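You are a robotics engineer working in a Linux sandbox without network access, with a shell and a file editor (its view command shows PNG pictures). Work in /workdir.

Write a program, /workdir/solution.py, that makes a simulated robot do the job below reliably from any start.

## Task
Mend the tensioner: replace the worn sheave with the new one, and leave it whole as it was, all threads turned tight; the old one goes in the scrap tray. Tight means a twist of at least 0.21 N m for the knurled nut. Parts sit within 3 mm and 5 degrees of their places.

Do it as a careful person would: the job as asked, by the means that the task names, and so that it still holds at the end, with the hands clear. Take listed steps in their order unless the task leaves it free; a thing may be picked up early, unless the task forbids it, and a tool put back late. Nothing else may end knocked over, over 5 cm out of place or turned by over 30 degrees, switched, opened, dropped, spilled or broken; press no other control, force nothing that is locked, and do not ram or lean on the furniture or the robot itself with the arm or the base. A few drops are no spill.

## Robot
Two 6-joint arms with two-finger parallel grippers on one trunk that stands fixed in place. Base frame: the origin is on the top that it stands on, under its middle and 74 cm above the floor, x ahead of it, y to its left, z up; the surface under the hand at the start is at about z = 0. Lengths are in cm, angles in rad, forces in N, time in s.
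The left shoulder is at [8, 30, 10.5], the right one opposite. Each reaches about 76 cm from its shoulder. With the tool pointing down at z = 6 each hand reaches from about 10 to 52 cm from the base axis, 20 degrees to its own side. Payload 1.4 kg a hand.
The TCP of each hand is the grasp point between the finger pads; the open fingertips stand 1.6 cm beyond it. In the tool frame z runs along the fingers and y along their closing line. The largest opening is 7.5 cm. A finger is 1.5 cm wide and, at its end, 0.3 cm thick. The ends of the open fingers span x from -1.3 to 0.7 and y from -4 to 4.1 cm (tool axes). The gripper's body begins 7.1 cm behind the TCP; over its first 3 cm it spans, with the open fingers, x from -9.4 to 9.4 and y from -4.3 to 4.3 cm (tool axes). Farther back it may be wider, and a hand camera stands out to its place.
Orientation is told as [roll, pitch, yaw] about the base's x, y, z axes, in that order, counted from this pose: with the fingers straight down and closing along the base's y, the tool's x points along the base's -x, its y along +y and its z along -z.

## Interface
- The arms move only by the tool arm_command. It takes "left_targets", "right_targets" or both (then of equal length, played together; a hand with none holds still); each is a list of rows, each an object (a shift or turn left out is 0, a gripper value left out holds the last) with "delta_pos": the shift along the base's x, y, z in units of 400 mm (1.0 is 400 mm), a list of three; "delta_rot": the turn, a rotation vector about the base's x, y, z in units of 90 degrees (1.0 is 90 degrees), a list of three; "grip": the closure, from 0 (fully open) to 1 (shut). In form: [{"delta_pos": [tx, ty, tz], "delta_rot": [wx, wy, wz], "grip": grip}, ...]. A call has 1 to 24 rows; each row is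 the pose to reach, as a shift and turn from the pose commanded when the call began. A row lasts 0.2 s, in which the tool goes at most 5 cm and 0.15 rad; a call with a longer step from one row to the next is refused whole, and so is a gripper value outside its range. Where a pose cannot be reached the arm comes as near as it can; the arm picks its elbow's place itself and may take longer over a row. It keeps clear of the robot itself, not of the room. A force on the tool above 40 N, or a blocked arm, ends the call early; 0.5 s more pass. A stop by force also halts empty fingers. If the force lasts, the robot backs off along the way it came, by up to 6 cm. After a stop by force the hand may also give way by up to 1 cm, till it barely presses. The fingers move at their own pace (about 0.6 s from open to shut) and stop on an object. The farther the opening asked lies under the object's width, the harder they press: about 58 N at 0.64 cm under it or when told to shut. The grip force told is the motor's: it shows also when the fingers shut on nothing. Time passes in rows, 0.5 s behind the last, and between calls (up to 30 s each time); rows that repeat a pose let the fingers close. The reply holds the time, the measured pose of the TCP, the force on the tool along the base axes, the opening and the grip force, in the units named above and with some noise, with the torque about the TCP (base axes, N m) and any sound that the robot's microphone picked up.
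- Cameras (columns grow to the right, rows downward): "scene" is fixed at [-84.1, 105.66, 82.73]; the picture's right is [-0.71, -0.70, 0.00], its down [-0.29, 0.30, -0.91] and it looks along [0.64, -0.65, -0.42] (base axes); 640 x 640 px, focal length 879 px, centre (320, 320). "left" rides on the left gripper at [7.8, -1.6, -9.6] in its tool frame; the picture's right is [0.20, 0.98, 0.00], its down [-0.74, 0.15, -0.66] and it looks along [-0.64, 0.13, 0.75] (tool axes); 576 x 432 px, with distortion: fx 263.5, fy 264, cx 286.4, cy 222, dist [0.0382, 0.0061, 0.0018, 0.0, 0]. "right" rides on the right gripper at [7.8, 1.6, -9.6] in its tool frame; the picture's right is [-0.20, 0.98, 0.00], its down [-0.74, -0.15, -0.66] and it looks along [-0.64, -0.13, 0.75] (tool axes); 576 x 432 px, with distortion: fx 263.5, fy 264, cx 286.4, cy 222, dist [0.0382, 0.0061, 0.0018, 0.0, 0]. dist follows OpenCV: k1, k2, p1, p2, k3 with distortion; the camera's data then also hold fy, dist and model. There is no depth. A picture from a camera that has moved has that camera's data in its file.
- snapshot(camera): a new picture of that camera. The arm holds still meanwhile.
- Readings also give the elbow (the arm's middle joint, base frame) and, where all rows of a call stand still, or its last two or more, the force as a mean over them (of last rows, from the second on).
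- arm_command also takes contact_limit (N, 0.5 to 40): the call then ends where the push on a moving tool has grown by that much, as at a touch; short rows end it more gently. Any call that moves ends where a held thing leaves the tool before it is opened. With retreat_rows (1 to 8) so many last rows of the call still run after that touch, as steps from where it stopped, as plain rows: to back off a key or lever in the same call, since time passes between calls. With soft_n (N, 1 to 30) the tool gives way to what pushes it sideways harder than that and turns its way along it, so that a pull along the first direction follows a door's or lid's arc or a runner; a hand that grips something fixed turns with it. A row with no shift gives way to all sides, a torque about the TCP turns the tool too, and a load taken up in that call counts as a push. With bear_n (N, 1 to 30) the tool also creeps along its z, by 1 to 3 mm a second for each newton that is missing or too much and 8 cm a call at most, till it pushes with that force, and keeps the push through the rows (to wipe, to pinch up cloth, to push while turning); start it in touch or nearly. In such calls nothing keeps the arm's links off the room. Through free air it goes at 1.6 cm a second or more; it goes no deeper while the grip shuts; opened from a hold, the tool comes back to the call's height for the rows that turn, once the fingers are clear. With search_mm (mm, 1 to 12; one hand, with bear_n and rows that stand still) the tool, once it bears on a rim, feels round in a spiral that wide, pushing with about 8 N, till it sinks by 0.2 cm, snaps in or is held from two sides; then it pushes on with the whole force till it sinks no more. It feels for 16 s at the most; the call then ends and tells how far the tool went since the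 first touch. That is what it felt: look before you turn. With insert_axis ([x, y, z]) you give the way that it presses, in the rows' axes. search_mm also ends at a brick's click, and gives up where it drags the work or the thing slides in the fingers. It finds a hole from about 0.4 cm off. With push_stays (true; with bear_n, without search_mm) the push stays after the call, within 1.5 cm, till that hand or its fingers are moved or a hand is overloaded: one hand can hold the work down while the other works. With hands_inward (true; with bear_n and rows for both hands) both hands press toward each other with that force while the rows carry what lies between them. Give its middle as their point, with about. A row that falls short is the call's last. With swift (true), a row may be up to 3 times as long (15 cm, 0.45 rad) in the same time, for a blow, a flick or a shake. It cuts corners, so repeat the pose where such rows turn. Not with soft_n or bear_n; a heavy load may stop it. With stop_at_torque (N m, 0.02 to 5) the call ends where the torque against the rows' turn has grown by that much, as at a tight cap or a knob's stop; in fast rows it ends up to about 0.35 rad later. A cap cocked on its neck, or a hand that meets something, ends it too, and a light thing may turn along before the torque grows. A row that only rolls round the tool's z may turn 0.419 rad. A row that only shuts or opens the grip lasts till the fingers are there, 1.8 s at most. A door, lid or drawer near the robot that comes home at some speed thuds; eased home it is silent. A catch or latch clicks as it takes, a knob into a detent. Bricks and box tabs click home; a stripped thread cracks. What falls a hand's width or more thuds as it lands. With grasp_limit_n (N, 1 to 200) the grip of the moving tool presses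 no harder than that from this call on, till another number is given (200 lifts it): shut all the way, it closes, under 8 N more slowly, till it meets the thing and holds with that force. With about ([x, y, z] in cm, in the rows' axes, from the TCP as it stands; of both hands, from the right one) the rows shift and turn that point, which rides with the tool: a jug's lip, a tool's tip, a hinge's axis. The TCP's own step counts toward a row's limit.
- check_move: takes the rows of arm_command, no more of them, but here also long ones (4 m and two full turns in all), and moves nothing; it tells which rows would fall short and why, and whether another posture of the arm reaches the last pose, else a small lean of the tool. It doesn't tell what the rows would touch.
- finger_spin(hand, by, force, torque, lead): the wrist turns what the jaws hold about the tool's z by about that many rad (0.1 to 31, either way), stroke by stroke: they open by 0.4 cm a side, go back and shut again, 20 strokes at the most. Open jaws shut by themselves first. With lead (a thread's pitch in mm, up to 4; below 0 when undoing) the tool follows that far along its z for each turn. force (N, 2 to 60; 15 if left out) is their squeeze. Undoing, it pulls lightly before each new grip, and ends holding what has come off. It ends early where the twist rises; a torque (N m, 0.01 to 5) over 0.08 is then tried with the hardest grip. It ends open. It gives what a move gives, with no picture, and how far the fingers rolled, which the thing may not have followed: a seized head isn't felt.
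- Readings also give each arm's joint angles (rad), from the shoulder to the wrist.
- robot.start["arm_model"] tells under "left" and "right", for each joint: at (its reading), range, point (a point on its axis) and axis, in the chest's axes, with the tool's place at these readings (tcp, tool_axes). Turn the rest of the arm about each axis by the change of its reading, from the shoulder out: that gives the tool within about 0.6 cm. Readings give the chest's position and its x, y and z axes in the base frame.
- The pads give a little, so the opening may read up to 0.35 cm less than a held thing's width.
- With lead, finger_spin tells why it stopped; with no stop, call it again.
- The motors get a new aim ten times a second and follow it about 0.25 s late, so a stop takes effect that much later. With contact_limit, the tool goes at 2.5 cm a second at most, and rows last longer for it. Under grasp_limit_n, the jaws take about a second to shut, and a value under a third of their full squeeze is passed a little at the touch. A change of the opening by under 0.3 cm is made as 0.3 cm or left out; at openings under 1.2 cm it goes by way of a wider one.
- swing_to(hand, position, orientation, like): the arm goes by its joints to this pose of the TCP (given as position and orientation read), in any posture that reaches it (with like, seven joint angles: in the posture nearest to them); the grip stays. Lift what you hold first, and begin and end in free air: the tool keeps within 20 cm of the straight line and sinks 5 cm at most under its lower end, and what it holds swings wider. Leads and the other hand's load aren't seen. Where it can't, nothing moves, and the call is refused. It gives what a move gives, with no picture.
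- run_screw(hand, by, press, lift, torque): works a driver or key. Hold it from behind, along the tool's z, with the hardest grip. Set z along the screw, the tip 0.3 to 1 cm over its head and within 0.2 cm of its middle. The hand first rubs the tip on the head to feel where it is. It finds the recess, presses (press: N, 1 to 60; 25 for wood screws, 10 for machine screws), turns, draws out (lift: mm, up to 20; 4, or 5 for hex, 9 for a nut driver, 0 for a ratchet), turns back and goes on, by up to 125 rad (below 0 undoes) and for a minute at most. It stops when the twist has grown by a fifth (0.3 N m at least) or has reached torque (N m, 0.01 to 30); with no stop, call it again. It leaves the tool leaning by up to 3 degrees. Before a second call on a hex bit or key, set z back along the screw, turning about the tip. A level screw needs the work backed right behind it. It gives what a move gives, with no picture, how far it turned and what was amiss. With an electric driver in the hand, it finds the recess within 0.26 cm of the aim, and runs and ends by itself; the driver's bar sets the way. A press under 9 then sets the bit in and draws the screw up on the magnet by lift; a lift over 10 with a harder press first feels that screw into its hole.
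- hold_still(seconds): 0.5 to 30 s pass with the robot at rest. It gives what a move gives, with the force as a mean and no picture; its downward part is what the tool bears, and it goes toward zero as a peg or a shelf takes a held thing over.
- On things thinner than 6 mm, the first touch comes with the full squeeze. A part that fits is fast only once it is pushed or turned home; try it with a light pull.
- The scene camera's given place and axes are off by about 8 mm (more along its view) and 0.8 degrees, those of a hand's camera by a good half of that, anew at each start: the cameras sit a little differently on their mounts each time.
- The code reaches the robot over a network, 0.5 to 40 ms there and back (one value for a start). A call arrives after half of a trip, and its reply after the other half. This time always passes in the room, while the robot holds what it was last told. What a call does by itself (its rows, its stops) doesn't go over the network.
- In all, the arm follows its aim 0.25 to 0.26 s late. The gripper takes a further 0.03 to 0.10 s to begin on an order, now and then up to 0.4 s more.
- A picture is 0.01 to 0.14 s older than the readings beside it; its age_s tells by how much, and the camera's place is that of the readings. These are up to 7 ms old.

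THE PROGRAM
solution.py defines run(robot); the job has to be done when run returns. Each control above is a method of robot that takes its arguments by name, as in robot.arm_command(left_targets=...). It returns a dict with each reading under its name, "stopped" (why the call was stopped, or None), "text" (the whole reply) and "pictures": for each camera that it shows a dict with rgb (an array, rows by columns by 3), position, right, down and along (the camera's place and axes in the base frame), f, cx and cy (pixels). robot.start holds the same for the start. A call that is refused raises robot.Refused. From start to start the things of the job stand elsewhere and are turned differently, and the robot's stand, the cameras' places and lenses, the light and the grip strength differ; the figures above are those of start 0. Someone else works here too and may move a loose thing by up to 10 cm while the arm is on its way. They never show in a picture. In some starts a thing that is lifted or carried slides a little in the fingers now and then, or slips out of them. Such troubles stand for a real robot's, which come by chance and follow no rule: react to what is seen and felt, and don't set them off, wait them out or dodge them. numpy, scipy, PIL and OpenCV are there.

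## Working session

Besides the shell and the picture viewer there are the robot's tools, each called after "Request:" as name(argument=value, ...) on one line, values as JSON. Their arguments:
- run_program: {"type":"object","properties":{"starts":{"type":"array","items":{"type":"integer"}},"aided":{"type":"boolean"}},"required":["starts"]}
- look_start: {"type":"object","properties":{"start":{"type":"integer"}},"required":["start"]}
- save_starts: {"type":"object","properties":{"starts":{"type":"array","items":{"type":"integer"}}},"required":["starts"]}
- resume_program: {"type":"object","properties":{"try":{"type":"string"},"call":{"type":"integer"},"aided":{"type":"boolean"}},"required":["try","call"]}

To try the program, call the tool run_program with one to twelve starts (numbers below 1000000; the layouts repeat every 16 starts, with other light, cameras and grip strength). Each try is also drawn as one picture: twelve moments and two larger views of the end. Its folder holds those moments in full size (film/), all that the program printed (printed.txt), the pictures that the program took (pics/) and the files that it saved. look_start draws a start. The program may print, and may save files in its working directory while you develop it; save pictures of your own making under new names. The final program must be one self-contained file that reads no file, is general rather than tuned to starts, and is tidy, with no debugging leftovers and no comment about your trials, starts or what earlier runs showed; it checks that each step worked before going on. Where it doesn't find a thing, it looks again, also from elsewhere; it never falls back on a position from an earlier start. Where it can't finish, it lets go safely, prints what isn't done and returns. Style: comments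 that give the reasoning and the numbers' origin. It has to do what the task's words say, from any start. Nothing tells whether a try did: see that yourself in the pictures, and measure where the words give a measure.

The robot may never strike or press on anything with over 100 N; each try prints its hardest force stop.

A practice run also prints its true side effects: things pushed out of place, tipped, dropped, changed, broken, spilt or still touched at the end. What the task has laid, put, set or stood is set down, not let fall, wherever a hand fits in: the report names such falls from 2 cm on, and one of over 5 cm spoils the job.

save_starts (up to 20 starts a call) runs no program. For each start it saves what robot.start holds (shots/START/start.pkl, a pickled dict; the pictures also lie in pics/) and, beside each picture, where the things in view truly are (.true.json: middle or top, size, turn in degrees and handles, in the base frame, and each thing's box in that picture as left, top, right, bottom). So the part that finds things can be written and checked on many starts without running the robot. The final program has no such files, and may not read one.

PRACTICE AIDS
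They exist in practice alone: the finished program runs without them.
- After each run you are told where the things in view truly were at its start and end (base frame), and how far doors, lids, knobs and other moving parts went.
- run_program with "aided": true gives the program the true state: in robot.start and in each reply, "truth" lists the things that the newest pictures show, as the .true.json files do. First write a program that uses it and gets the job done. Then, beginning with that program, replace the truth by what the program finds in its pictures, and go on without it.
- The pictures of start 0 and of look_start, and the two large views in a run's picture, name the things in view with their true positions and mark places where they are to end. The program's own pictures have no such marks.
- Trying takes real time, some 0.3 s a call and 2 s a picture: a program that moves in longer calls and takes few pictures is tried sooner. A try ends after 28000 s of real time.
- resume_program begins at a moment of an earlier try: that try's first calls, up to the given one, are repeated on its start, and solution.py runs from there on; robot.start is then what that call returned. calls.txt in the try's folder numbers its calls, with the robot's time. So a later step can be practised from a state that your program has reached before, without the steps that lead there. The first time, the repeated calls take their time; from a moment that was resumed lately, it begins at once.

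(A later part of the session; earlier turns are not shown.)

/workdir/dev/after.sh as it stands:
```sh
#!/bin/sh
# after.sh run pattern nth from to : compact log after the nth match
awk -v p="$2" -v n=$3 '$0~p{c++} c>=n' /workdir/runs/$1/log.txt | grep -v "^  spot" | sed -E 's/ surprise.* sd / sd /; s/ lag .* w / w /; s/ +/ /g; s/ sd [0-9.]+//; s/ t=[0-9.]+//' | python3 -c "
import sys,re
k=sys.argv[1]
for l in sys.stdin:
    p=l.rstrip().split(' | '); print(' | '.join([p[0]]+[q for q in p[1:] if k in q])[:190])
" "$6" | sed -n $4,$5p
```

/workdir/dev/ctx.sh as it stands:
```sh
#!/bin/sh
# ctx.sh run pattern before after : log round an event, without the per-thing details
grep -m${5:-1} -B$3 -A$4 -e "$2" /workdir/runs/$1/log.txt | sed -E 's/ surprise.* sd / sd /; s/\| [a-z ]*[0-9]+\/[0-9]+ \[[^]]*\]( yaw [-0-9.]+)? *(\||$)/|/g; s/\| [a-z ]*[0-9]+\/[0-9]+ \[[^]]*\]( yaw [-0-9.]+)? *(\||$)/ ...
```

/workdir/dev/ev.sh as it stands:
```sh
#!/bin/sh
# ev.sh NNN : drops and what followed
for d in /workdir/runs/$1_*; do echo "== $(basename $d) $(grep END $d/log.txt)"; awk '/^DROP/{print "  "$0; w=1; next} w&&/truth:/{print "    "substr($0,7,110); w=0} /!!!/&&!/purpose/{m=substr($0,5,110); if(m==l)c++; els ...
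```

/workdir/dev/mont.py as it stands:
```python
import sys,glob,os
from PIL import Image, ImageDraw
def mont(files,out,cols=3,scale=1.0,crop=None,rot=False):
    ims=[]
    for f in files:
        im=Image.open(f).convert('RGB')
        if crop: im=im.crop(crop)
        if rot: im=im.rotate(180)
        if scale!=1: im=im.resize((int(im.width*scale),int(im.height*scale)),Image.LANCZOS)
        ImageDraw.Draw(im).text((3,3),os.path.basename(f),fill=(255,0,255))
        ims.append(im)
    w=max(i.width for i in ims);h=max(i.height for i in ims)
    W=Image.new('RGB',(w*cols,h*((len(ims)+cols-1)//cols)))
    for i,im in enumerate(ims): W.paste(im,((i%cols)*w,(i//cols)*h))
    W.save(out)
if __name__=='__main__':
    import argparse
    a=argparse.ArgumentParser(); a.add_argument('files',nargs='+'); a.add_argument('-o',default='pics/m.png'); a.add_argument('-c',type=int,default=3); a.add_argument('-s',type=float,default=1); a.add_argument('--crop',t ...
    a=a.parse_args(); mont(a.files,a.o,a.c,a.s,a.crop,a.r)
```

Request:
run_program(starts=[40000,40001,40005,40006,40009,40010,40011,40012], aided=true)

```text
start 40000: the program ran to its end; ended at 1016 s after 604 calls; force stops 0; side effects: sb sheave3 was dropped, not set down; sb bar was dropped, not set down; sb nut0 was dropped, not set down; picture: runs/036_start40000/film.png
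truly, at the start (base frame, cm): sheave middle [25.5, 10.5, 3.0], turned -90.0 degrees; sheave middle [25.5, -0.5, 3.0], turned -90.0 degrees; sheave middle [25.5, 10.5, 6.3], turned -90.0 degrees; shaft spacer middle [25.5, 10.5, 8.0], turned -90.0 degrees; sheave middle [23.2, 32.9, 1.2], turned 83.0 degrees; shaft spacer middle [25.5, -0.5, 8.0], turned -90.0 degrees; tie bar middle [25.5, 5.0, 9.0], turned -90.0 degrees; knurled nut middle [25.5, 10.5, 10.2], turned -90.0 degrees; knurled nut middle [25.5, -0.5, 10.2], turned -90.0 degrees; worn sheave middle [25.5, -0.5, 6.3], turned -90.0 degrees; scrap top [21.2, -21.8, 0.4], turned -73.0 degrees; scrap tray middle [21.2, -21.8, 1.6], turned -73.0 degrees; repair clipboard middle [58.0, -43.0, 0.6], turned -99.0 degrees; tensioner leaflet middle [53.3, 1.0, 13.3], turned -78.0 degrees
truly, at the end (base frame, cm): sheave middle [25.5, 10.5, 3.0], turned -90.0 degrees; sheave middle [25.5, -0.5, 3.0], turned -90.0 degrees; sheave middle [25.5, 10.5, 6.3], turned -90.0 degrees; shaft spacer middle [25.5, 10.5, 8.0], turned -94.0 degrees; sheave middle [25.5, -0.5, 6.3], turned 69.0 degrees; shaft spacer middle [25.5, -0.5, 8.0], turned -85.0 degrees; tie bar middle [25.4, 5.0, 9.0], turned -90.0 degrees; knurled nut middle [25.2, 20.6, 0.7], turned 80.0 degrees; knurled nut middle [13.7, -9.9, 0.7], turned -73.0 degrees; worn sheave middle [20.6, -22.6, 1.6], turned -53.0 degrees; scrap top [21.2, -21.8, 0.4], turned -73.0 degrees; scrap tray middle [21.2, -21.8, 1.6], turned -73.0 degrees; repair clipboard middle [58.0, -43.0, 0.6], turned -99.0 degrees; sheave grease tin middle [63.0, 50.0, 3.8], turned -131.0 degrees
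given up it did not work to put the left nut on the tensioner 4

start 40001: the program ran to its end; ended at 1064 s after 420 calls; force stops 0; side effects: none; picture: runs/036_start40001/film.png
truly, at the start (base frame, cm): sheave middle [30.5, 0.5, 3.0], turned -90.0 degrees; sheave middle [30.5, -10.5, 3.0], turned -90.0 degrees; sheave middle [30.5, 0.5, 6.3], turned -90.0 degrees; shaft spacer middle [30.5, 0.5, 8.0], turned -90.0 degrees; sheave middle [31.9, 20.1, 1.2], turned 78.0 degrees; shaft spacer middle [30.5, -10.5, 8.0], turned -90.0 degrees; tie bar middle [30.5, -5.0, 9.0], turned -90.0 degrees; knurled nut middle [30.5, 0.5, 10.2], turned -90.0 degrees; knurled nut middle [30.5, -10.5, 10.2], turned -90.0 degrees; worn sheave middle [30.5, -10.5, 6.3], turned -90.0 degrees; scrap top [23.9, -25.7, 0.4], turned -91.0 degrees; scrap tray middle [23.9, -25.7, 1.6], turned -91.0 degrees; tensioner leaflet middle [56.4, -6.4, 13.3], turned -74.0 degrees; sheave grease tin middle [68.0, 40.0, 3.8], turned -131.0 degrees; repair clipboard middle [63.0, -53.0, 0.6], turned -99.0 degrees
truly, at the end (base frame, cm): sheave middle [30.5, 0.5, 3.0], turned -90.0 degrees; sheave middle [30.5, -10.5, 3.0], turned -90.0 degrees; sheave middle [30.5, 0.5, 6.3], turned -90.0 degrees; shaft spacer middle [30.5, 0.5, 8.0], turned -90.0 degrees; sheave middle [31.9, 20.1, 1.2], turned 78.0 degrees; shaft spacer middle [30.5, -10.5, 8.0], turned -90.0 degrees; tie bar middle [30.5, -5.0, 9.0], turned -90.0 degrees; knurled nut middle [30.5, 0.5, 10.2], turned -90.0 degrees; knurled nut middle [7.5, -10.6, 1.4], turned -155.0 degrees; worn sheave middle [30.5, -10.5, 6.3], turned -90.0 degrees; scrap top [23.9, -25.7, 0.4], turned -91.0 degrees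; scrap tray middle [23.9, -25.7, 1.6], turned -91.0 degrees; repair clipboard middle [63.0, -53.0, 0.6], turned -99.0 degrees
given up it did not work to put the right nut on the bench 1

start 40005: the program ran to its end; ended at 1293 s after 812 calls; force stops 0; side effects: none; picture: runs/036_start40005/film.png
truly, at the start (base frame, cm): sheave middle [30.5, 10.5, 3.0], turned -90.0 degrees; sheave middle [30.5, -0.5, 3.0], turned -90.0 degrees; sheave middle [30.5, 10.5, 6.3], turned -90.0 degrees; shaft spacer middle [30.5, 10.5, 8.0], turned -90.0 degrees; sheave middle [25.7, 25.6, 1.2], turned 142.0 degrees; shaft spacer middle [30.5, -0.5, 8.0], turned -90.0 degrees; tie bar middle [30.5, 5.0, 9.0], turned -90.0 degrees; knurled nut middle [30.5, 10.5, 10.2], turned -90.0 degrees; knurled nut middle [30.5, -0.5, 10.2], turned -90.0 degrees; worn sheave middle [30.5, -0.5, 6.3], turned -90.0 degrees; scrap tray middle [23.2, -23.8, 1.6], turned -76.0 degrees; tensioner leaflet middle [54.4, 2.7, 13.3], turned -108.0 degrees; repair clipboard middle [63.0, -43.0, 0.6], turned -99.0 degrees; sheave grease tin middle [68.0, 50.0, 3.8], turned -131.0 degrees
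truly, at the end (base frame, cm): sheave middle [30.5, 10.5, 3.0], turned -90.0 degrees; sheave middle [30.5, -0.5, 3.0], turned -91.0 degrees; sheave middle [30.5, 10.5, 6.3], turned -89.0 degrees; shaft spacer middle [30.5, 10.5, 8.0], turned -90.0 degrees; sheave middle [30.5, -0.5, 6.3], turned 168.0 degrees; shaft spacer middle [30.5, -0.5, 8.0], turned -77.0 degrees; tie bar middle [30.4, 5.0, 9.0], turned -90.0 degrees; knurled nut middle [30.5, 10.5, 10.2], turned 135.0 degrees; knurled nut middle [30.5, -0.5, 10.2], turned 175.0 degrees; worn sheave middle [23.2, -23.7, 1.6], turned -63.0 degrees; scrap tray middle [23.2, -23.8, 1.6], turned -76.0 degrees; sheave grease tin middle [68.0, 50.0, 3.8], turned -131.0 degrees; repair clipboard middle [63.0, -43.0, 0.6], turned -99.0 degrees
done 4

start 40006: the program ran to its end; ended at 996 s after 604 calls; force stops 0; side effects: none; picture: runs/036_start40006/film.png
truly, at the start (base frame, cm): sheave middle [30.5, -4.5, 3.0], turned -90.0 degrees; sheave middle [30.5, -15.5, 3.0], turned -90.0 degrees; sheave middle [30.5, -4.5, 6.3], turned -90.0 degrees; shaft spacer middle [30.5, -4.5, 8.0], turned -90.0 degrees; sheave middle [17.6, 12.3, 1.2], turned 13.0 degrees; shaft spacer middle [30.5, -15.5, 8.0], turned -90.0 degrees; tie bar middle [30.5, -10.0, 9.0], turned -90.0 degrees; knurled nut middle [30.5, -4.5, 10.2], turned -90.0 degrees; knurled nut middle [30.5, -15.5, 10.2], turned -90.0 degrees; worn sheave middle [30.5, -15.5, 6.3], turned -90.0 degrees; scrap top [23.8, -36.6, 0.4], turned -70.0 degrees; scrap tray middle [23.8, -36.6, 1.6], turned -70.0 degrees; tensioner leaflet middle [52.8, -9.0, 13.3], turned -86.0 degrees; sheave grease tin middle [68.0, 35.0,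 3.8], turned -131.0 degrees; repair clipboard middle [63.0, -58.0, 0.6], turned -99.0 degrees
truly, at the end (base frame, cm): sheave middle [30.5, -4.5, 3.0], turned -90.0 degrees; sheave middle [30.5, -15.5, 3.0], turned -90.0 degrees; sheave middle [30.5, -4.5, 6.3], turned -91.0 degrees; shaft spacer middle [30.5, -4.5, 8.0], turned -91.0 degrees; sheave middle [30.5, -15.5, 6.3], turned -35.0 degrees; shaft spacer middle [30.5, -15.5, 8.0], turned 172.0 degrees; tie bar middle [30.6, -9.9, 9.0], turned -90.0 degrees; knurled nut middle [30.5, -4.5, 10.2], turned -62.0 degrees; worn sheave middle [23.9, -36.8, 1.6], turned -79.0 degrees; scrap top [23.8, -36.6, 0.4], turned -70.0 degrees; scrap tray middle [23.8, -36.6, 1.6], turned -70.0 degrees; tensioner leaflet middle [52.8, -9.0, 13.3], turned -86.0 degrees
given up it did not work to put the right nut on the tensioner 3

start 40009: the program ran to its end; ended at 1203 s after 733 calls; force stops 0; side effects: none; picture: runs/036_start40009/film.png
truly, at the start (base frame, cm): sheave middle [30.5, 5.5, 3.0], turned -90.0 degrees; sheave middle [30.5, -5.5, 3.0], turned -90.0 degrees; sheave middle [30.5, 5.5, 6.3], turned -90.0 degrees; shaft spacer middle [30.5, 5.5, 8.0], turned -90.0 degrees; sheave middle [27.8, 22.6, 1.2], turned -116.0 degrees; shaft spacer middle [30.5, -5.5, 8.0], turned -90.0 degrees; tie bar middle [30.5, 0.0, 9.0], turned -90.0 degrees; knurled nut middle [30.5, 5.5, 10.2], turned -90.0 degrees; knurled nut middle [30.5, -5.5, 10.2], turned -90.0 degrees; worn sheave middle [30.5, -5.5, 6.3], turned -90.0 degrees; scrap top [20.1, -23.0, 0.4], turned -84.0 degrees; tensioner leaflet middle [52.3, 9.9, 13.3], turned -89.0 degrees; scrap tray middle [20.1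, -23.0, 1.6], turned -84.0 degrees; repair clipboard middle [63.0, -48.0, 0.6], turned -99.0 degrees; sheave grease tin middle [68.0, 45.0, 3.8], turned -131.0 degrees
truly, at the end (base frame, cm): sheave middle [30.5, 5.5, 3.0], turned -90.0 degrees; sheave middle [30.5, -5.5, 3.0], turned -90.0 degrees; sheave middle [30.5, 5.5, 6.3], turned -90.0 degrees; shaft spacer middle [30.5, 5.5, 8.0], turned -90.0 degrees; sheave middle [30.5, -5.5, 6.3], turned -156.0 degrees; shaft spacer middle [30.5, -5.5, 8.0], turned 24.0 degrees; tie bar middle [30.4, 0.1, 9.0], turned -90.0 degrees; knurled nut middle [30.5, 5.5, 10.2], turned -180.0 degrees; knurled nut middle [20.7, -12.4, 0.7], turned 165.0 degrees; worn sheave middle [19.9, -23.0, 1.6], turned 165.0 degrees; scrap top [20.1, -23.0, 0.4], turned -84.0 degrees; scrap tray middle [20.1, -23.0, 1.6], turned -84.0 degrees; tensioner leaflet middle [52.3, 9.9, 13.3], turned -89.0 degrees; repair clipboard middle [63.0, -48.0, 0.6], turned -99.0 degrees
given up it did not work to put the right nut on the tensioner 2

start 40010: the program ran to its end; ended at 1617 s after 702 calls; force stops 0; side effects: none; picture: runs/036_start40010/film.png
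truly, at the start (base frame, cm): sheave middle [30.5, 5.5, 3.0], turned -90.0 degrees; sheave middle [30.5, -5.5, 3.0], turned -90.0 degrees; sheave middle [30.5, 5.5, 6.3], turned -90.0 degrees; shaft spacer middle [30.5, 5.5, 8.0], turned -90.0 degrees; sheave middle [34.1, 23.8, 1.2], turned -172.0 degrees; shaft spacer middle [30.5, -5.5, 8.0], turned -90.0 degrees; tie bar middle [30.5, 0.0, 9.0], turned -90.0 degrees; knurled nut middle [30.5, 5.5, 10.2], turned -90.0 degrees; knurled nut middle [30.5, -5.5, 10.2], turned -90.0 degrees; worn sheave middle [30.5, -5.5, 6.3], turned -90.0 degrees; scrap top [28.1, -22.9, 0.4], turned -77.0 degrees; scrap tray middle [28.1, -22.9, 1.6], turned -77.0 degrees; tensioner leaflet middle [56.3, -9.9, 13.3], turned -74.0 degrees; repair clipboard middle [63.0, -48.0, 0.6], turned -99.0 degrees; sheave grease tin middle [68.0, 45.0, 3.8], turned -131.0 degrees
truly, at the end (base frame, cm): sheave middle [30.5, 5.5, 3.0], turned -90.0 degrees; sheave middle [30.5, -5.5, 3.0], turned -90.0 degrees; sheave middle [30.5, 5.5, 6.3], turned -90.0 degrees; shaft spacer middle [30.5, 5.5, 8.0], turned -90.0 degrees; sheave middle [33.4, 24.1, 1.2], turned -170.0 degrees; shaft spacer middle [30.3, -16.7, 0.9], turned -110.0 degrees; tie bar middle [16.0, -7.4, 0.5], turned -114.0 degrees; knurled nut middle [27.9, 16.5, 0.7], turned -144.0 degrees; knurled nut middle [17.9, 8.5, 0.7], turned -84.0 degrees; worn sheave middle [30.5, -5.5, 6.3], turned -89.0 degrees; scrap top [28.1, -22.9, 0.4], turned -77.0 degrees; scrap tray middle [28.1, -22.9, 1.6], turned -77.0 degrees; tensioner leaflet middle [56.3, -9.9, 13.3], turned -74.0 degrees; repair clipboard middle [63.0, -48.0, 0.6], turned -99.0 degrees; sheave grease tin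 middle [68.0, 45.0, 3.8], turned -131.0 degrees
given up it did not work to put the right upper spacer on the bench 2

start 40011: the program ran to its end; ended at 401 s after 195 calls; force stops 0; side effects: none; picture: runs/036_start40011/film.png
truly, at the start (base frame, cm): sheave middle [30.5, 10.5, 3.0], turned -90.0 degrees; sheave middle [30.5, -0.5, 3.0], turned -90.0 degrees; sheave middle [30.5, 10.5, 6.3], turned -90.0 degrees; shaft spacer middle [30.5, 10.5, 8.0], turned -90.0 degrees; sheave middle [33.4, 31.2, 1.2], turned 11.0 degrees; shaft spacer middle [30.5, -0.5, 8.0], turned -90.0 degrees; tie bar middle [30.5, 5.0, 9.0], turned -90.0 degrees; knurled nut middle [30.5, 10.5, 10.2], turned -90.0 degrees; knurled nut middle [30.5, -0.5, 10.2], turned -90.0 degrees; worn sheave middle [30.5, -0.5, 6.3], turned -90.0 degrees; scrap top [24.9, -21.8, 0.4], turned -67.0 degrees; scrap tray middle [24.9, -21.8, 1.6], turned -67.0 degrees; repair clipboard middle [63.0, -43.0, 0.6], turned -99.0 degrees; tensioner leaflet middle [52.5, -1.4, 13.3], turned -107.0 degrees; sheave grease tin middle [68.0, 50.0, 3.8], turned -131.0 degrees
truly, at the end (base frame, cm): sheave middle [30.5, 10.5, 3.0], turned -90.0 degrees; sheave middle [30.5, -0.5, 3.0], turned -90.0 degrees; sheave middle [30.5, 10.5, 6.3], turned -90.0 degrees; shaft spacer middle [30.5, 10.5, 8.0], turned -90.0 degrees; sheave middle [33.4, 31.2, 1.2], turned 11.0 degrees; shaft spacer middle [30.5, -0.5, 8.0], turned -90.0 degrees; tie bar middle [30.5, 5.0, 9.0], turned -90.0 degrees; knurled nut middle [30.5, 10.5, 10.2], turned -90.0 degrees; knurled nut middle [29.7, -33.1, 0.7], turned 57.0 degrees; worn sheave middle [30.5, -0.5, 6.3], turned -90.0 degrees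; scrap top [24.9, -21.8, 0.4], turned -67.0 degrees; scrap tray middle [24.9, -21.8, 1.6], turned -67.0 degrees; repair clipboard middle [63.0, -43.0, 0.6], turned -99.0 degrees; tensioner leaflet middle [52.5, -1.4, 13.3], turned -107.0 degrees; sheave grease tin middle [68.0, 50.0, 3.8], turned -131.0 degrees
given up it did not work to put the right nut on the bench 1

start 40012: the program ran to its end; ended at 1196 s after 653 calls; force stops 0; side effects: none; picture: runs/036_start40012/film.png
truly, at the start (base frame, cm): sheave middle [30.5, -4.5, 3.0], turned -90.0 degrees; sheave middle [30.5, -15.5, 3.0], turned -90.0 degrees; sheave middle [30.5, -4.5, 6.3], turned -90.0 degrees; shaft spacer middle [30.5, -4.5, 8.0], turned -90.0 degrees; sheave middle [30.3, 13.3, 1.2], turned -125.0 degrees; shaft spacer middle [30.5, -15.5, 8.0], turned -90.0 degrees; tie bar middle [30.5, -10.0, 9.0], turned -90.0 degrees; knurled nut middle [30.5, -4.5, 10.2], turned -90.0 degrees; knurled nut middle [30.5, -15.5, 10.2], turned -90.0 degrees; worn sheave middle [30.5, -15.5, 6.3], turned -90.0 degrees; scrap top [27.9, -33.2, 0.4], turned -114.0 degrees; scrap tray middle [27.9, -33.2, 1.6], turned -114.0 degrees; sheave grease tin middle [68.0, 35.0, 3.8], turned -131.0 degrees; tensioner leaflet middle [52.9, -1.1, 13.3], turned -83.0 degrees; repair clipboard middle [63.0, -58.0, 0.6], turned -99.0 degrees
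truly, at the end (base frame, cm): sheave middle [30.5, -4.5, 3.0], turned -90.0 degrees; sheave middle [30.5, -15.5, 3.0], turned -90.0 degrees; sheave middle [30.5, -4.5, 6.3], turned -91.0 degrees; shaft spacer middle [30.5, -4.5, 8.0], turned -91.0 degrees; sheave middle [30.5, -15.5, 6.3], turned -179.0 degrees; shaft spacer middle [30.5, -15.5, 8.0], turned -79.0 degrees; tie bar middle [30.5, -10.0, 9.0], turned -90.0 degrees; knurled nut middle [30.5, -4.5, 10.2], turned 172.0 degrees; knurled nut middle [11.4, -15.1, 1.4], turned -175.0 degrees; worn sheave middle [28.0, -33.2, 1.6], turned -125.0 degrees; scrap top [27.9, -33.2, 0.4], turned -114.0 degrees; scrap tray middle [27.9, -33.2, 1.6], turned -114.0 degrees
given up it did not work to put the right nut on the tensioner 3
```

```bash
cd /workdir; sh dev/ev.sh 036 2>&1 | cut -c1-130 | awk '/==/||/DROP/||/truth/||/!!!/||/Trying/||/Given/||/drag/||/turned/||/ x[0-9]/' | head -190
```

```text
== 036_start40000 END real 1028 cpu 234
  DROP tie bar [25.62  9.51 12.18] 5
    truth: tie bar [16.6, 6.9, 0.5] y-95.0 t180
  DROP new sheave [23.94 23.77 11.91] 11
    truth: sheave [25.5, -0.5, 6.3] y69.0 t0; tie bar [23.5, 44.0, 12.3] y-22.0 t179; worn sheave [20.6, -22.6, 1.
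  DROP tie bar [24.02 35.42 13.27] 10
    truth: tie bar [23.7, 35.5, 0.5] y-37.0 t180
    Trying again: the left arm stopped: out of reach.
  DROP left nut [26.33 18.46 12.35] 17
    truth: knurled nut [37.5, 25.8, 0.7] y0.0 t180
           turned to 132.1603193300538
      x8
    Trying again: the left nut is not where it was.
    Trying again: a move was refused: row 1 steps farther than a row can; nothing moved.
      x3
    Trying again: the left nut is not where it was.
    Trying again: a move was refused: row 1 steps farther than a row can; nothing moved.
    Trying again: the left nut is not where it was.
      x2
    Given up it did not work to put the left nut on the tensioner
== 036_start40001 END real 1327 cpu 480
  DROP right nut [ 30.1  -10.42  11.88] 3
    truth: knurled nut [7.6, -10.9, 1.4] y-155.0 t90
           drag [ 3.46 -2.    0.  ] 28.0 59.99999999999999
           drag [ 3.46 -2.    0.  ] 28.0 59.99999999999999
           drag [ 3.46 -2.    0.  ] 28.0 59.99999999999999
           drag [ 3.46 -2.    0.  ] 28.0 59.99999999999999
           drag [ 3.46 -2.    0.  ] 28.0 59.99999999999999
           drag [ 3.46 -2.    0.  ] 28.0 59.99999999999999
           drag [ 3.46 -2.    0.  ] 28.0 59.99999999999999
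           drag [ 3.46 -2.    0.  ] 28.0 59.99999999999999
           drag [ 3.46 -2.    0.  ] 28.0 59.99999999999999
           drag [ 3.46 -2.    0.  ] 28.0 59.99999999999999
           drag [ 3.46 -2.    0.  ] 28.0 59.99999999999999
           drag [ 3.46 -2.    0.  ] 28.0 59.99999999999999
           drag [ 3.46 -2.    0.  ] 28.0 59.99999999999999
           drag [ 3.46 -2.    0.  ] 28.0 59.99999999999999
           drag [ 3.46 -2.    0.  ] 28.0 59.99999999999999
    Given up it did not work to put the right nut on the bench
== 036_start40005 END real 1190 cpu 225
  DROP tie bar [30.42  8.95 13.03] 8
    truth: tie bar [20.6, 9.8, 0.5] y-88.0 t0; knurled nut [16.8, 11.6, 0.7] y144.0 t0
           drag [0. 4. 0.] 8.0 0.0
  DROP right upper spacer [25.64 -5.55 11.92] 29
    truth: shaft spacer [25.0, -4.2, 1.7] y-88.0 t0
  DROP worn sheave [28.98 -7.07 12.74] 12
    truth: worn sheave [27.7, -8.1, 2.9] y-90.0 t24
    Trying again: the tensioner does not look as expected.
  DROP right upper spacer [28.94 -2.84 12.43] 8
    truth: shaft spacer [19.8, 4.0, 0.5] y-89.0 t0
== 036_start40006 END real 991 cpu 199
  DROP left nut [26.64 -4.97 12.  ] 7
    truth: knurled nut [27.0, -3.7, 7.2] y-92.0 t0
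    Trying again: the left nut is not where it was.
           drag [-0. -4.  0.] 8.0 0.0
  DROP right upper spacer [ 33.09 -20.35  11.98] 28
    truth: shaft spacer [31.0, -23.4, 0.5] y149.0 t0
      x2
    Trying again: the right upper spacer is not where it was.
  DROP right nut [ 28.71 -15.61  12.24] 5
    truth: knurled nut [8.8, -11.9, 0.7] y39.0 t0
    Trying again: no hand can get at the right nut.
      x15
    Given up it did not work to put the right nut on the tensioner
== 036_start40009 END real 1138 cpu 251
  DROP right upper spacer [30.7  -6.15 11.89] 0
    truth: shaft spacer [34.2, -15.1, 1.3] y-88.0 t90
    Trying again: the right upper spacer is not where it was.
           turned to 49.29814171673096
  DROP right nut [25.86 -6.3  12.31] 9
    truth: knurled nut [20.7, -12.4, 0.7] y165.0 t180
    Trying again: the right nut is not where it was.
      x15
    Given up it did not work to put the right nut on the tensioner
== 036_start40010 END real 1750 cpu 700
  DROP right nut [30.57 -6.04 12.25] 16
    truth: knurled nut [14.1, 9.2, 1.4] y115.0 t90
    Trying again: a move was refused: row 1 steps farther than a row can; nothing moved.
    Trying again: the left arm stopped: out of reach.
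           turned to 35.48307559017457
  DROP right upper spacer [ 30.37 -17.2   11.97] 14
    truth: shaft spacer [30.3, -16.7, 0.9] y-110.0 t0
           drag [ 2.   -3.46  0.  ] 28.0 0.0
      x10
    Trying again: the right upper spacer is not where it was.
           drag [4. 0. 0.] 28.0 0.0
           drag [-0. -4.  0.] 28.0 29.999999999999996
      x4
    Trying again: the right upper spacer is nowhere to be seen.
      x4
    Trying again: the fingers missed the right upper spacer.
    Trying again: the right upper spacer is not where it was.
      x2
    Trying again: the fingers missed the right upper spacer.
    Trying again: the right upper spacer is not where it was.
      x3
    Given up it did not work to put the right upper spacer on the bench
== 036_start40011 END real 445 cpu 107
  DROP right nut [28.36 -1.92 12.03] 8
    truth: knurled nut [18.6, -1.4, 0.7] y-138.0 t180
    Trying again: the right arm stopped: out of reach.
           turned to 139.308114322781
      x5
    Trying again: the right nut is not where it was.
      x9
    Given up it did not work to put the right nut on the bench
== 036_start40012 END real 1301 cpu 370
  DROP left nut [21.77 -5.68 11.93] 17
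    truth: knurled nut [21.7, -4.6, 0.7] y-120.0 t0
  DROP tie bar [ 29.5  -16.15  12.91] 7
    truth: tie bar [19.1, -12.3, 1.9] y-132.0 t0; knurled nut [19.4, -12.8, 0.7] y-97.0 t0
    Trying again: the place for the tie bar is no longer free.
  DROP right nut [ 28.5  -15.54  12.42] 14
    truth: knurled nut [11.4, -15.1, 1.4] y-175.0 t90
    Trying again: the right nut is not where it was.
    Trying again: no hand can get at the right nut.
      x14
    Given up it did not work to put the right nut on the tensioner
```

```bash
cd /workdir; sh dev/after.sh 036_start40009 "DROP right nut" 1 1 400 "right nut" | grep -E "truth|!!!|drag|look.*nut|turned" | cut -c1-130 | head -16;  sh dev/after.sh 036_start40011 "DROP right nut" 1 1 400 "right nut" | grep -E "truth|!!!|drag|look.*nut|turned" | cut -c1-150 | head -42
```

```text
!!! Trying again: dropped on purpose.
 truth: knurled nut [20.7, -12.4, 0.7] y165.0 t180
 look 177 [672] r pos [ 19.52 -15.17 15.13] 189/216 | right nut 37/37 [ 20.58 -11.54 1.24] tilt 179
 look 178 [675] r pos [ 20.39 -11.2 7.54] 122/124 | right nut 45/45 [ 20.55 -11.64 1.16] tilt 179
!!! Trying again: the right nut is not where it was.
 look 179 [679] r pos [ 20.44 -12. 7.64] 245/260 | right nut 33/46 [ 20.54 -11.68 -0.47] tilt 4
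!!! Trying again: the right nut is not where it was.
 look 180 [683] r pos [ 20.41 -11.23 7.64] 119/119 | right nut 43/45 [ 20.54 -11.64 1.23] tilt 180
!!! Trying again: the right nut is not where it was.
 look 181 [687] r pos [ 20.31 -11.97 7.68] 249/268 | right nut 36/46 [ 20.53 -11.66 -0.47] tilt 3
!!! Trying again: the right nut is not where it was.
 look 182 [691] r pos [ 20.52 -11.19 7.69] 123/123 | right nut 40/41 [ 20.55 -11.64 1.25] tilt 179
!!! Trying again: the right nut is not where it was.
 look 183 [695] r pos [ 20.15 -11.81 7.62] 179/185 | right nut 42/52 [ 20.61 -11.59 -0.6 ] tilt 3
!!! Trying again: the right nut is not where it was.
 look 184 [699] r pos [ 20.56 -11.54 7.64] 111/112 | right nut 42/45 [ 20.53 -11.64 1.26] tilt 179
!!! Trying again: dropped on purpose.
 truth: knurled nut [18.6, -1.4, 0.7] y-138.0 t180
 look 33 [124] r pos [ 18.88 -13.27 15.07] 196/205 | right nut 31/31 [18.42 -1.71 1.37] tilt 178
 look 34 [127] r pos [18.37 -1.95 7.89] 202/213 | right nut 43/43 [18.43 -1.72 1.3 ] tilt 179
 look 35 [129] r pos [18.45 -1.73 3.69] 167/174 | right nut 50/53 [18.41 -1.71 1.34] tilt 179
 look 36 [131] r pos [18.37 -1.73 1.66] 140/169 | right nut 44/58 [18.43 -1.67 1.33] tilt 178
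 look 37 [133] r pos [18.35 -1.75 1.7 ] 160/166 | right nut 48/58 [18.42 -1.73 1.35] tilt 177
 truth: knurled nut [18.2, -1.2, 12.6] y-138.0 t179
 look 38 [136] r pos [18.08 -1.53 13.53] 231/241 | right nut 26/38 [18.11 -1.48 13.2 ] ax [-0.7 -3.5] in [-0.08 -0.01 0.33]
!!! Trying again: the right arm stopped: out of reach.
 truth: knurled nut [29.6, -33.6, 7.6] y52.0 t142
 look 39 [140] r pos [ 29.9 -34.2 8.45] 0/0 | right nut 28/40 [ 29.91 -34.06 8.17] ax [ 6.2 36.6] in [-0.07 -0.01 0.3 ]
 truth: knurled nut [29.7, -33.7, 5.5] y52.0 t142
 look 40 [142] r pos [ 30.01 -34.22 6.4 ] 0/0 | right nut 28/40 [ 30.01 -34.08 6.12] ax [ 6. 36.9] in [-0.07 -0.02 0.3 ]
 truth: knurled nut [29.7, -33.6, 2.4] y52.0 t142
 look 41 [144] r pos [ 30.04 -34.2 3.21] 0/0 | right nut 31/40 [ 30.05 -34.05 2.91] ax [ 5.8 36.5] in [-0.08 -0.02 0.33]
 turned to 139.308114322781
!!! Trying again: the right arm stopped: out of reach.
!!! Trying again: the right arm stopped: out of reach.
!!! Trying again: the right arm stopped: out of reach.
!!! Trying again: the right arm stopped: out of reach.
 truth: knurled nut [29.7, -33.1, 0.7] y57.0 t180
 look 43 [159] r pos [ 26.81 -33.43 15. ] 0/0 | right nut 33/36 [ 30.15 -33.19 1.49] tilt 179
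 look 44 [162] r pos [ 30.47 -33.55 7.8 ] 0/0 | right nut 42/42 [ 30.06 -33.19 1.33] tilt 178
!!! Trying again: the right nut is not where it was.
 look 45 [166] r pos [ 29.91 -33.1 8.11] 0/0 | right nut 36/45 [ 30.05 -33.13 -0.36] tilt 4
!!! Trying again: the right nut is not where it was.
 look 46 [170] r pos [ 30.22 -33.41 7.81] 0/0 | right nut 42/42 [ 30.09 -33.26 1.33] tilt 179
!!! Trying again: the right nut is not where it was.
 look 47 [174] r pos [ 29.82 -33.18 8.27] 0/0 | right nut 34/45 [ 30.04 -33.16 -0.35] tilt 3
!!! Trying again: the right nut is not where it was.
 look 48 [178] r pos [ 29.92 -33.27 8.29] 0/0 | right nut 41/41 [ 30.1 -33.24 1.47] tilt 179
!!! Trying again: the right nut is not where it was.
 look 49 [182] r pos [ 29.87 -33.22 7.54] 0/0 | right nut 35/46 [ 30.05 -33.13 -0.4 ] tilt 5
!!! Trying again: the right nut is not where it was.
 look 50 [186] r pos [ 29.76 -33.35 8.23] 0/0 | right nut 41/41 [ 30.1 -33.25 1.45] tilt 179
!!! Trying again: the right nut is not where it was.
 look 51 [190] r pos [ 29.74 -33.14 7.77] 0/0 | right nut 34/45 [ 30.05 -33.14 -0.36] tilt 5
!!! Trying again: the right nut is not where it was.
 look 52 [194] r pos [ 30.14 -33.38 7.73] 0/0 | right nut 42/42 [ 30.09 -33.26 1.36] tilt 179
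!!! Trying again: the right nut is not where it was.
!!! Given up it did not work to put the right nut on the bench
```

```bash
cd /workdir; sh dev/after.sh 036_start40001 "drag" 2 1 24 "right nut" | cut -c1-130;  sh dev/after.sh 036_start40000 "turned to" 1 1 24 "left nut" | cut -c1-150; W=200 sh dev/ctx.sh 036_start40000 "was refused" 4 0 | grep -v spot
```

```text
 drag [ 3.46 -2. 0. ] 28.0 59.99999999999999
 [173] r pos [ 8.74 -12.01 13.9 ] spin 62 w 0.0 39.3
 [174] r pos [ 8.69 -12.34 10.82] spin 62 w 0.0 39.3
 look 54 [175] r pos [ 8.61 -12.41 10.87] 0/0 | right nut 43/44 [ 8.32 -12.27 1.34] tilt 88
 [176] r pos [ 8.68 -12. 6.74] spin 61 w 0.0 39.2
 look 55 [177] r pos [ 8.63 -12.04 6.74] 0/0 | right nut 51/53 [ 8.33 -12.3 1.37] tilt 89
 [178] r pos [ 8.65 -12.1 5.49] spin 61 w 0.0 39.8
 [179] r pos [ 8.71 -12.05 4.79] spin 62 w 0.0 39.4
 [180] r pos [ 8.71 -12.03 4.61] spin 62 w 0.0 39.2
 [181] r pos [ 8.68 -12.05 4.39] spin 62 w 0.0 39.2
 [182] r pos [ 8.69 -12.04 4.37] spin 62 w 0.0 39.8
 [183] r pos [ 8.69 -12.04 4.34] spin 61 w 0.0 39.5
 [184] r pos [ 12.35 -14. 3.76] spin 75 w 0.0 39.6
 [185] r pos [ 12.48 -14.05 13.68] spin 75 w 0.0 39.4
 [186] r pos [ 11.53 -14.92 14.88] spin 0 w 7.5 0.1
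 look 56 [187] r pos [ 11.43 -14.93 14.89] 197/208
 [188] r pos [ 13.06 -10.42 14.97] spin 0 w 7.5 0.1
 look 57 [189] r pos [ 13.04 -10.47 14.98] 244/254 | right nut 27/32 [ 8.28 -12.42 1.65] tilt 89
 drag [ 3.46 -2. 0. ] 28.0 59.99999999999999
 [190] r pos [ 8.73 -12.19 13.88] spin 62 w 0.0 36.3
 [191] r pos [ 8.59 -12.23 11.06] spin 62 w 0.0 37.2
 look 58 [192] r pos [ 8.45 -12.23 11.1 ] 0/0 | right nut 42/44 [ 8.33 -12.27 1.34] tilt 88
 [193] r pos [ 8.74 -12.25 6.76] spin 62 w 0.0 37.0
 look 59 [194] r pos [ 8.65 -12.28 6.8 ] 0/0 | right nut 51/53 [ 8.32 -12.28 1.36] tilt 89
 turned to 132.1603193300538
 [568] l pos [26.12 21.86 13.65] spin 92 w 4.44 0.0
 [569] l pos [25.43 22.14 13.89] spin 79 w 7.5 0.1 ['left hand out of reach, approached as far as the arm can: row 4 (row 4: joint 4 at its end (1 is 
!!! Trying again: the left arm stopped: out of reach.
 [570] l pos [25.15 22.21 13.65] spin 75 w 7.5 0.0 ['left hand out of reach, approached as far as the arm can: row 2 (row 2: joint 4 at its end (1 is 
!!! Trying again: the left arm stopped: out of reach.
 [571] l pos [24.95 22.23 13.55] spin 71 w 7.5 0.2 ['left hand out of reach, approached as far as the arm can: row 2 (row 2: joint 4 at its end (1 is 
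!!! Trying again: the left arm stopped: out of reach.
 [572] l pos [24.43 22.37 13.32] spin 62 w 7.5 0.1 ['left hand out of reach, approached as far as the arm can: row 3 (row 3: joint 4 at its end (1 is 
!!! Trying again: the left arm stopped: out of reach.
 [573] l pos [20.78 24.08 15.13] spin 0 w 7.5 0.0
 truth: knurled nut [25.2, 20.6, 0.7] y80.0 t180
 look 159 [574] l pos [20.71 24.11 15.18] 175/179
 [575] l pos [25.21 22.2 14.97] spin 0 w 7.5 0.2
 look 160 [576] l pos [25.19 22.24 14.96] 208/214 | left nut 37/37 [25.73 20.51 1.18] tilt 179
 [577] l pos [25.81 21.61 14.3 ] spin 38 w 4.4 0.1 ['left hand out of reach, approached as far as the arm can: row 10 (row 10: joint 4 at its end (1 i
!!! Trying again: the left arm stopped: out of reach.
 [578] l pos [25.77 21.56 14.06] spin 42 w 4.4 0.0 ['left hand out of reach, approached as far as the arm can: row 2 (row 2: joint 4 at its end (1 is 
!!! Trying again: the left arm stopped: out of reach.
 [579] l pos [25.77 21.43 13.84] spin 46 w 4.4 0.0 ['left hand out of reach, approached as far as the arm can: row 2 (row 2: joint 4 at its end (1 is 
 [580] l pos [25.61 20.85 7.77] spin 89 w 4.4 0.0
 look 161 [581] l pos [25.64 20.8 7.63] 184/194 | left nut 37/40 [25.61 20.52 1.16] tilt 178
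!!! Trying again: the left nut is not where it was.
 [582] l pos [25.53 20.81 13.48] spin 91 w 4.4 0.2
!!! Trying again: the left nut is not where it was.
 [582] t=959.8 l pos [25.53 20.81 13.48] spin 91 lag [-0.1 0. -0.28] [-0.4 0.5 0.5] F [ 0.3 1.4 -1.7] w 4.4 0.2 
 [583] t=961.1 l pos [25.56 20.69 13.33] spin 78 lag [ 0.07 -0.49 -0.09] [-7.6 36.8 95.6] F [-4.7 0.5 -1.1] w 4.4 0.0 ['left hand out of reach, approached as far as the arm can: row 4 (row 4: joint 4 
!!! Trying again: a move was refused: row 1 steps farther than a row can; nothing moved.
```

```bash
cd /workdir; sh dev/after.sh 036_start40010 "DROP right upper" 1 1 60 "upper spacer" | cut -c1-130; ls runs/036_start40010/fit | awk -F_ '$1>=112 && $1<=125' | tr '\n' ' '
```

```text
DROP right upper spacer [ 30.37 -17.2 11.97] 14
 [355] r pos [ 30.2 -19.44 13.84] spin -2 w 3.58 0.1 ['heard: thud']
 [356] r pos [ 30.23 -19.41 13.86] spin -2 w 0.0 43.6
!!! Trying again: dropped on purpose.
 [357] r pos [ 23.35 -22.49 14.98] spin 0 w 7.5 0.1
 truth: shaft spacer [30.3, -16.7, 0.9] y-110.0 t0
 look 95 [358] r pos [ 23.43 -22.53 15.06] 189/193
 [359] r pos [ 20.7 -23.68 14.93] spin 0 w 7.5 0.1
 look 96 [360] r pos [ 20.7 -23.73 15.09] 179/189
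 [361] r pos [ 30.06 -19.49 14.95] spin 0 w 7.5 0.1
 look 97 [362] r pos [ 30.07 -19.39 14.9 ] 241/248
 [363] r pos [ 26.08 -39.2 14.99] spin 0 w 7.5 0.2
 [364] l pos [20.74 0.49 14.98] spin 0 w 7.5 0.1
 look 98 [365] l pos [20.76 0.5 15.02] 295/313
 [366] l pos [20.69 0.42 15.05] spin 0 w 7.5 0.1
 look 99 [367] l pos [20.7 0.36 15.04] 292/309
 [368] l pos [20.69 0.4 15.04] spin 0 w 7.5 0.1
 look 100 [369] l pos [20.69 0.35 15.04] 294/310
 [370] l pos [25.78 39.17 14.97] spin 0 w 7.5 0.2
 [371] r pos [ 32.3 -20.53 14.98] spin 0 w 7.5 0.1
 look 101 [372] r pos [ 32.36 -20.56 15.02] 224/230
 [373] r pos [ 20.3 -22.21 15.1 ] spin 0 w 7.5 0.1
 look 102 [374] r pos [ 20.27 -22.18 15.2 ] 177/188
 [375] r pos [21.95 -7.18 14.91] spin 0 w 7.5 0.1
 look 103 [376] r pos [22. -7.13 14.84] 268/274
 [377] r pos [ 21.77 -33.32 15.11] spin 0 w 7.5 0.0
 look 104 [378] r pos [ 21.73 -33.32 15.16] 31/31
 [379] r pos [ 11.85 -15.34 14.88] spin 0 w 7.5 0.0
 look 105 [380] r pos [ 11.81 -15.28 14.9 ] 161/174
 [381] r pos [ 32.16 -39.43 14.99] spin 0 w 7.5 0.1
 look 106 [382] r pos [ 32.16 -39.43 15.02] 0/0
 [383] r pos [ 27.79 -37.85 14.99] spin 0 w 7.5 0.0
 look 107 [384] r pos [ 27.82 -37.86 15.01] 0/0 | right upper spacer 12/14 [ 52.31 -41.5 0.24] tilt 39
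 drag [ 2. -3.46 0. ] 28.0 0.0
 [385] r pos [ 51.52 -41.26 13.87] spin 0 w 0.0 38.3
 [386] r pos [ 51.99 -41.4 9.62] spin 0 w 0.0 38.3
 look 108 [387] r pos [ 51.98 -41.45 9.68] 0/0 | right upper spacer 20/31 [ 52.58 -41.31 0.16] tilt 43
 [388] r pos [ 52.2 -41.21 5.63] spin -1 w 0.0 37.9
 look 109 [389] r pos [ 52.21 -41.21 5.68] 0/0 | right upper spacer 15/36 [ 52.83 -41.54 -0.06] tilt 42
!!! Trying again: the right upper spacer is not where it was.
 drag [4. 0. 0.] 28.0 0.0
 [390] r pos [ 52.43 -41.29 14.01] spin -1 w 0.0 38.0
 [391] r pos [ 50.64 -52.91 14.01] spin 0 w 0.0 38.3
 [392] r pos [ 50.53 -52.78 8.9 ] spin 0 w 0.0 38.2
 look 110 [393] r pos [ 50.56 -52.79 8.95] 0/0 | right upper spacer 22/33 [ 50.75 -53.58 0.04] tilt 46
 [394] r pos [ 50.47 -53.37 5.91] spin 2 w 0.0 38.2
 [395] r pos [ 50.6 -53.33 5.4 ] spin 2 w 0.0 38.5
 look 111 [396] r pos [ 50.58 -53.36 5.45] 0/0 | right upper spacer 17/36 [ 50.98 -53.68 -0.05] tilt 43
!!! Trying again: the right upper spacer is not where it was.
 [397] r pos [ 50.61 -53.41 13.88] spin 3 w 0.0 38.2
 [398] r pos [ 35.4 -45.48 14.68] spin 0 w 7.45 0.0
 look 112 [399] r pos [ 35.39 -45.51 14.69] 0/0
 [400] r pos [ 30.7 -43.04 15.02] spin 0 w 7.45 0.0
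 look 113 [401] r pos [ 30.69 -43.1 15.06] 0/0 | right upper spacer 12/14 [ 52.74 -40.32 0.13] tilt 42
 drag [-0. -4. 0.] 28.0 29.999999999999996
 [402] r pos [ 52.08 -40.81 13.96] spin 30 w 0.0 43.6
 [403] r pos [ 52.23 -40.69 9.07] spin 30 w 0.0 43.9
 look 114 [404] r pos [ 52.25 -40.69 9.12] 0/0 | right upper spacer 23/33 [ 52.89 -40.3 -0.03] tilt 44
 [405] r pos [ 52.66 -40.51 5.74] spin 31 w 0.0 43.6
 [406] r pos [ 52.68 -40.57 5.25] spin 31 w 0.0 43.8
112_r399.jpg 113_r401.jpg 114_r404.jpg 115_r407.jpg 116_r410.jpg 117_r412.jpg 118_r414.jpg 119_l417.jpg 120_l419.jpg 121_l421.jpg 122_r424.jpg 123_r426.jpg 124_r428.jpg 125_r430.jpg 
```

```bash
cd /workdir; r=runs/036_start40010/fit; python dev/mont.py $r/095* $r/097* $r/101* $r/109* -c 2 -s 0.7 -o pics/m.png
```

```text
(no output)
```

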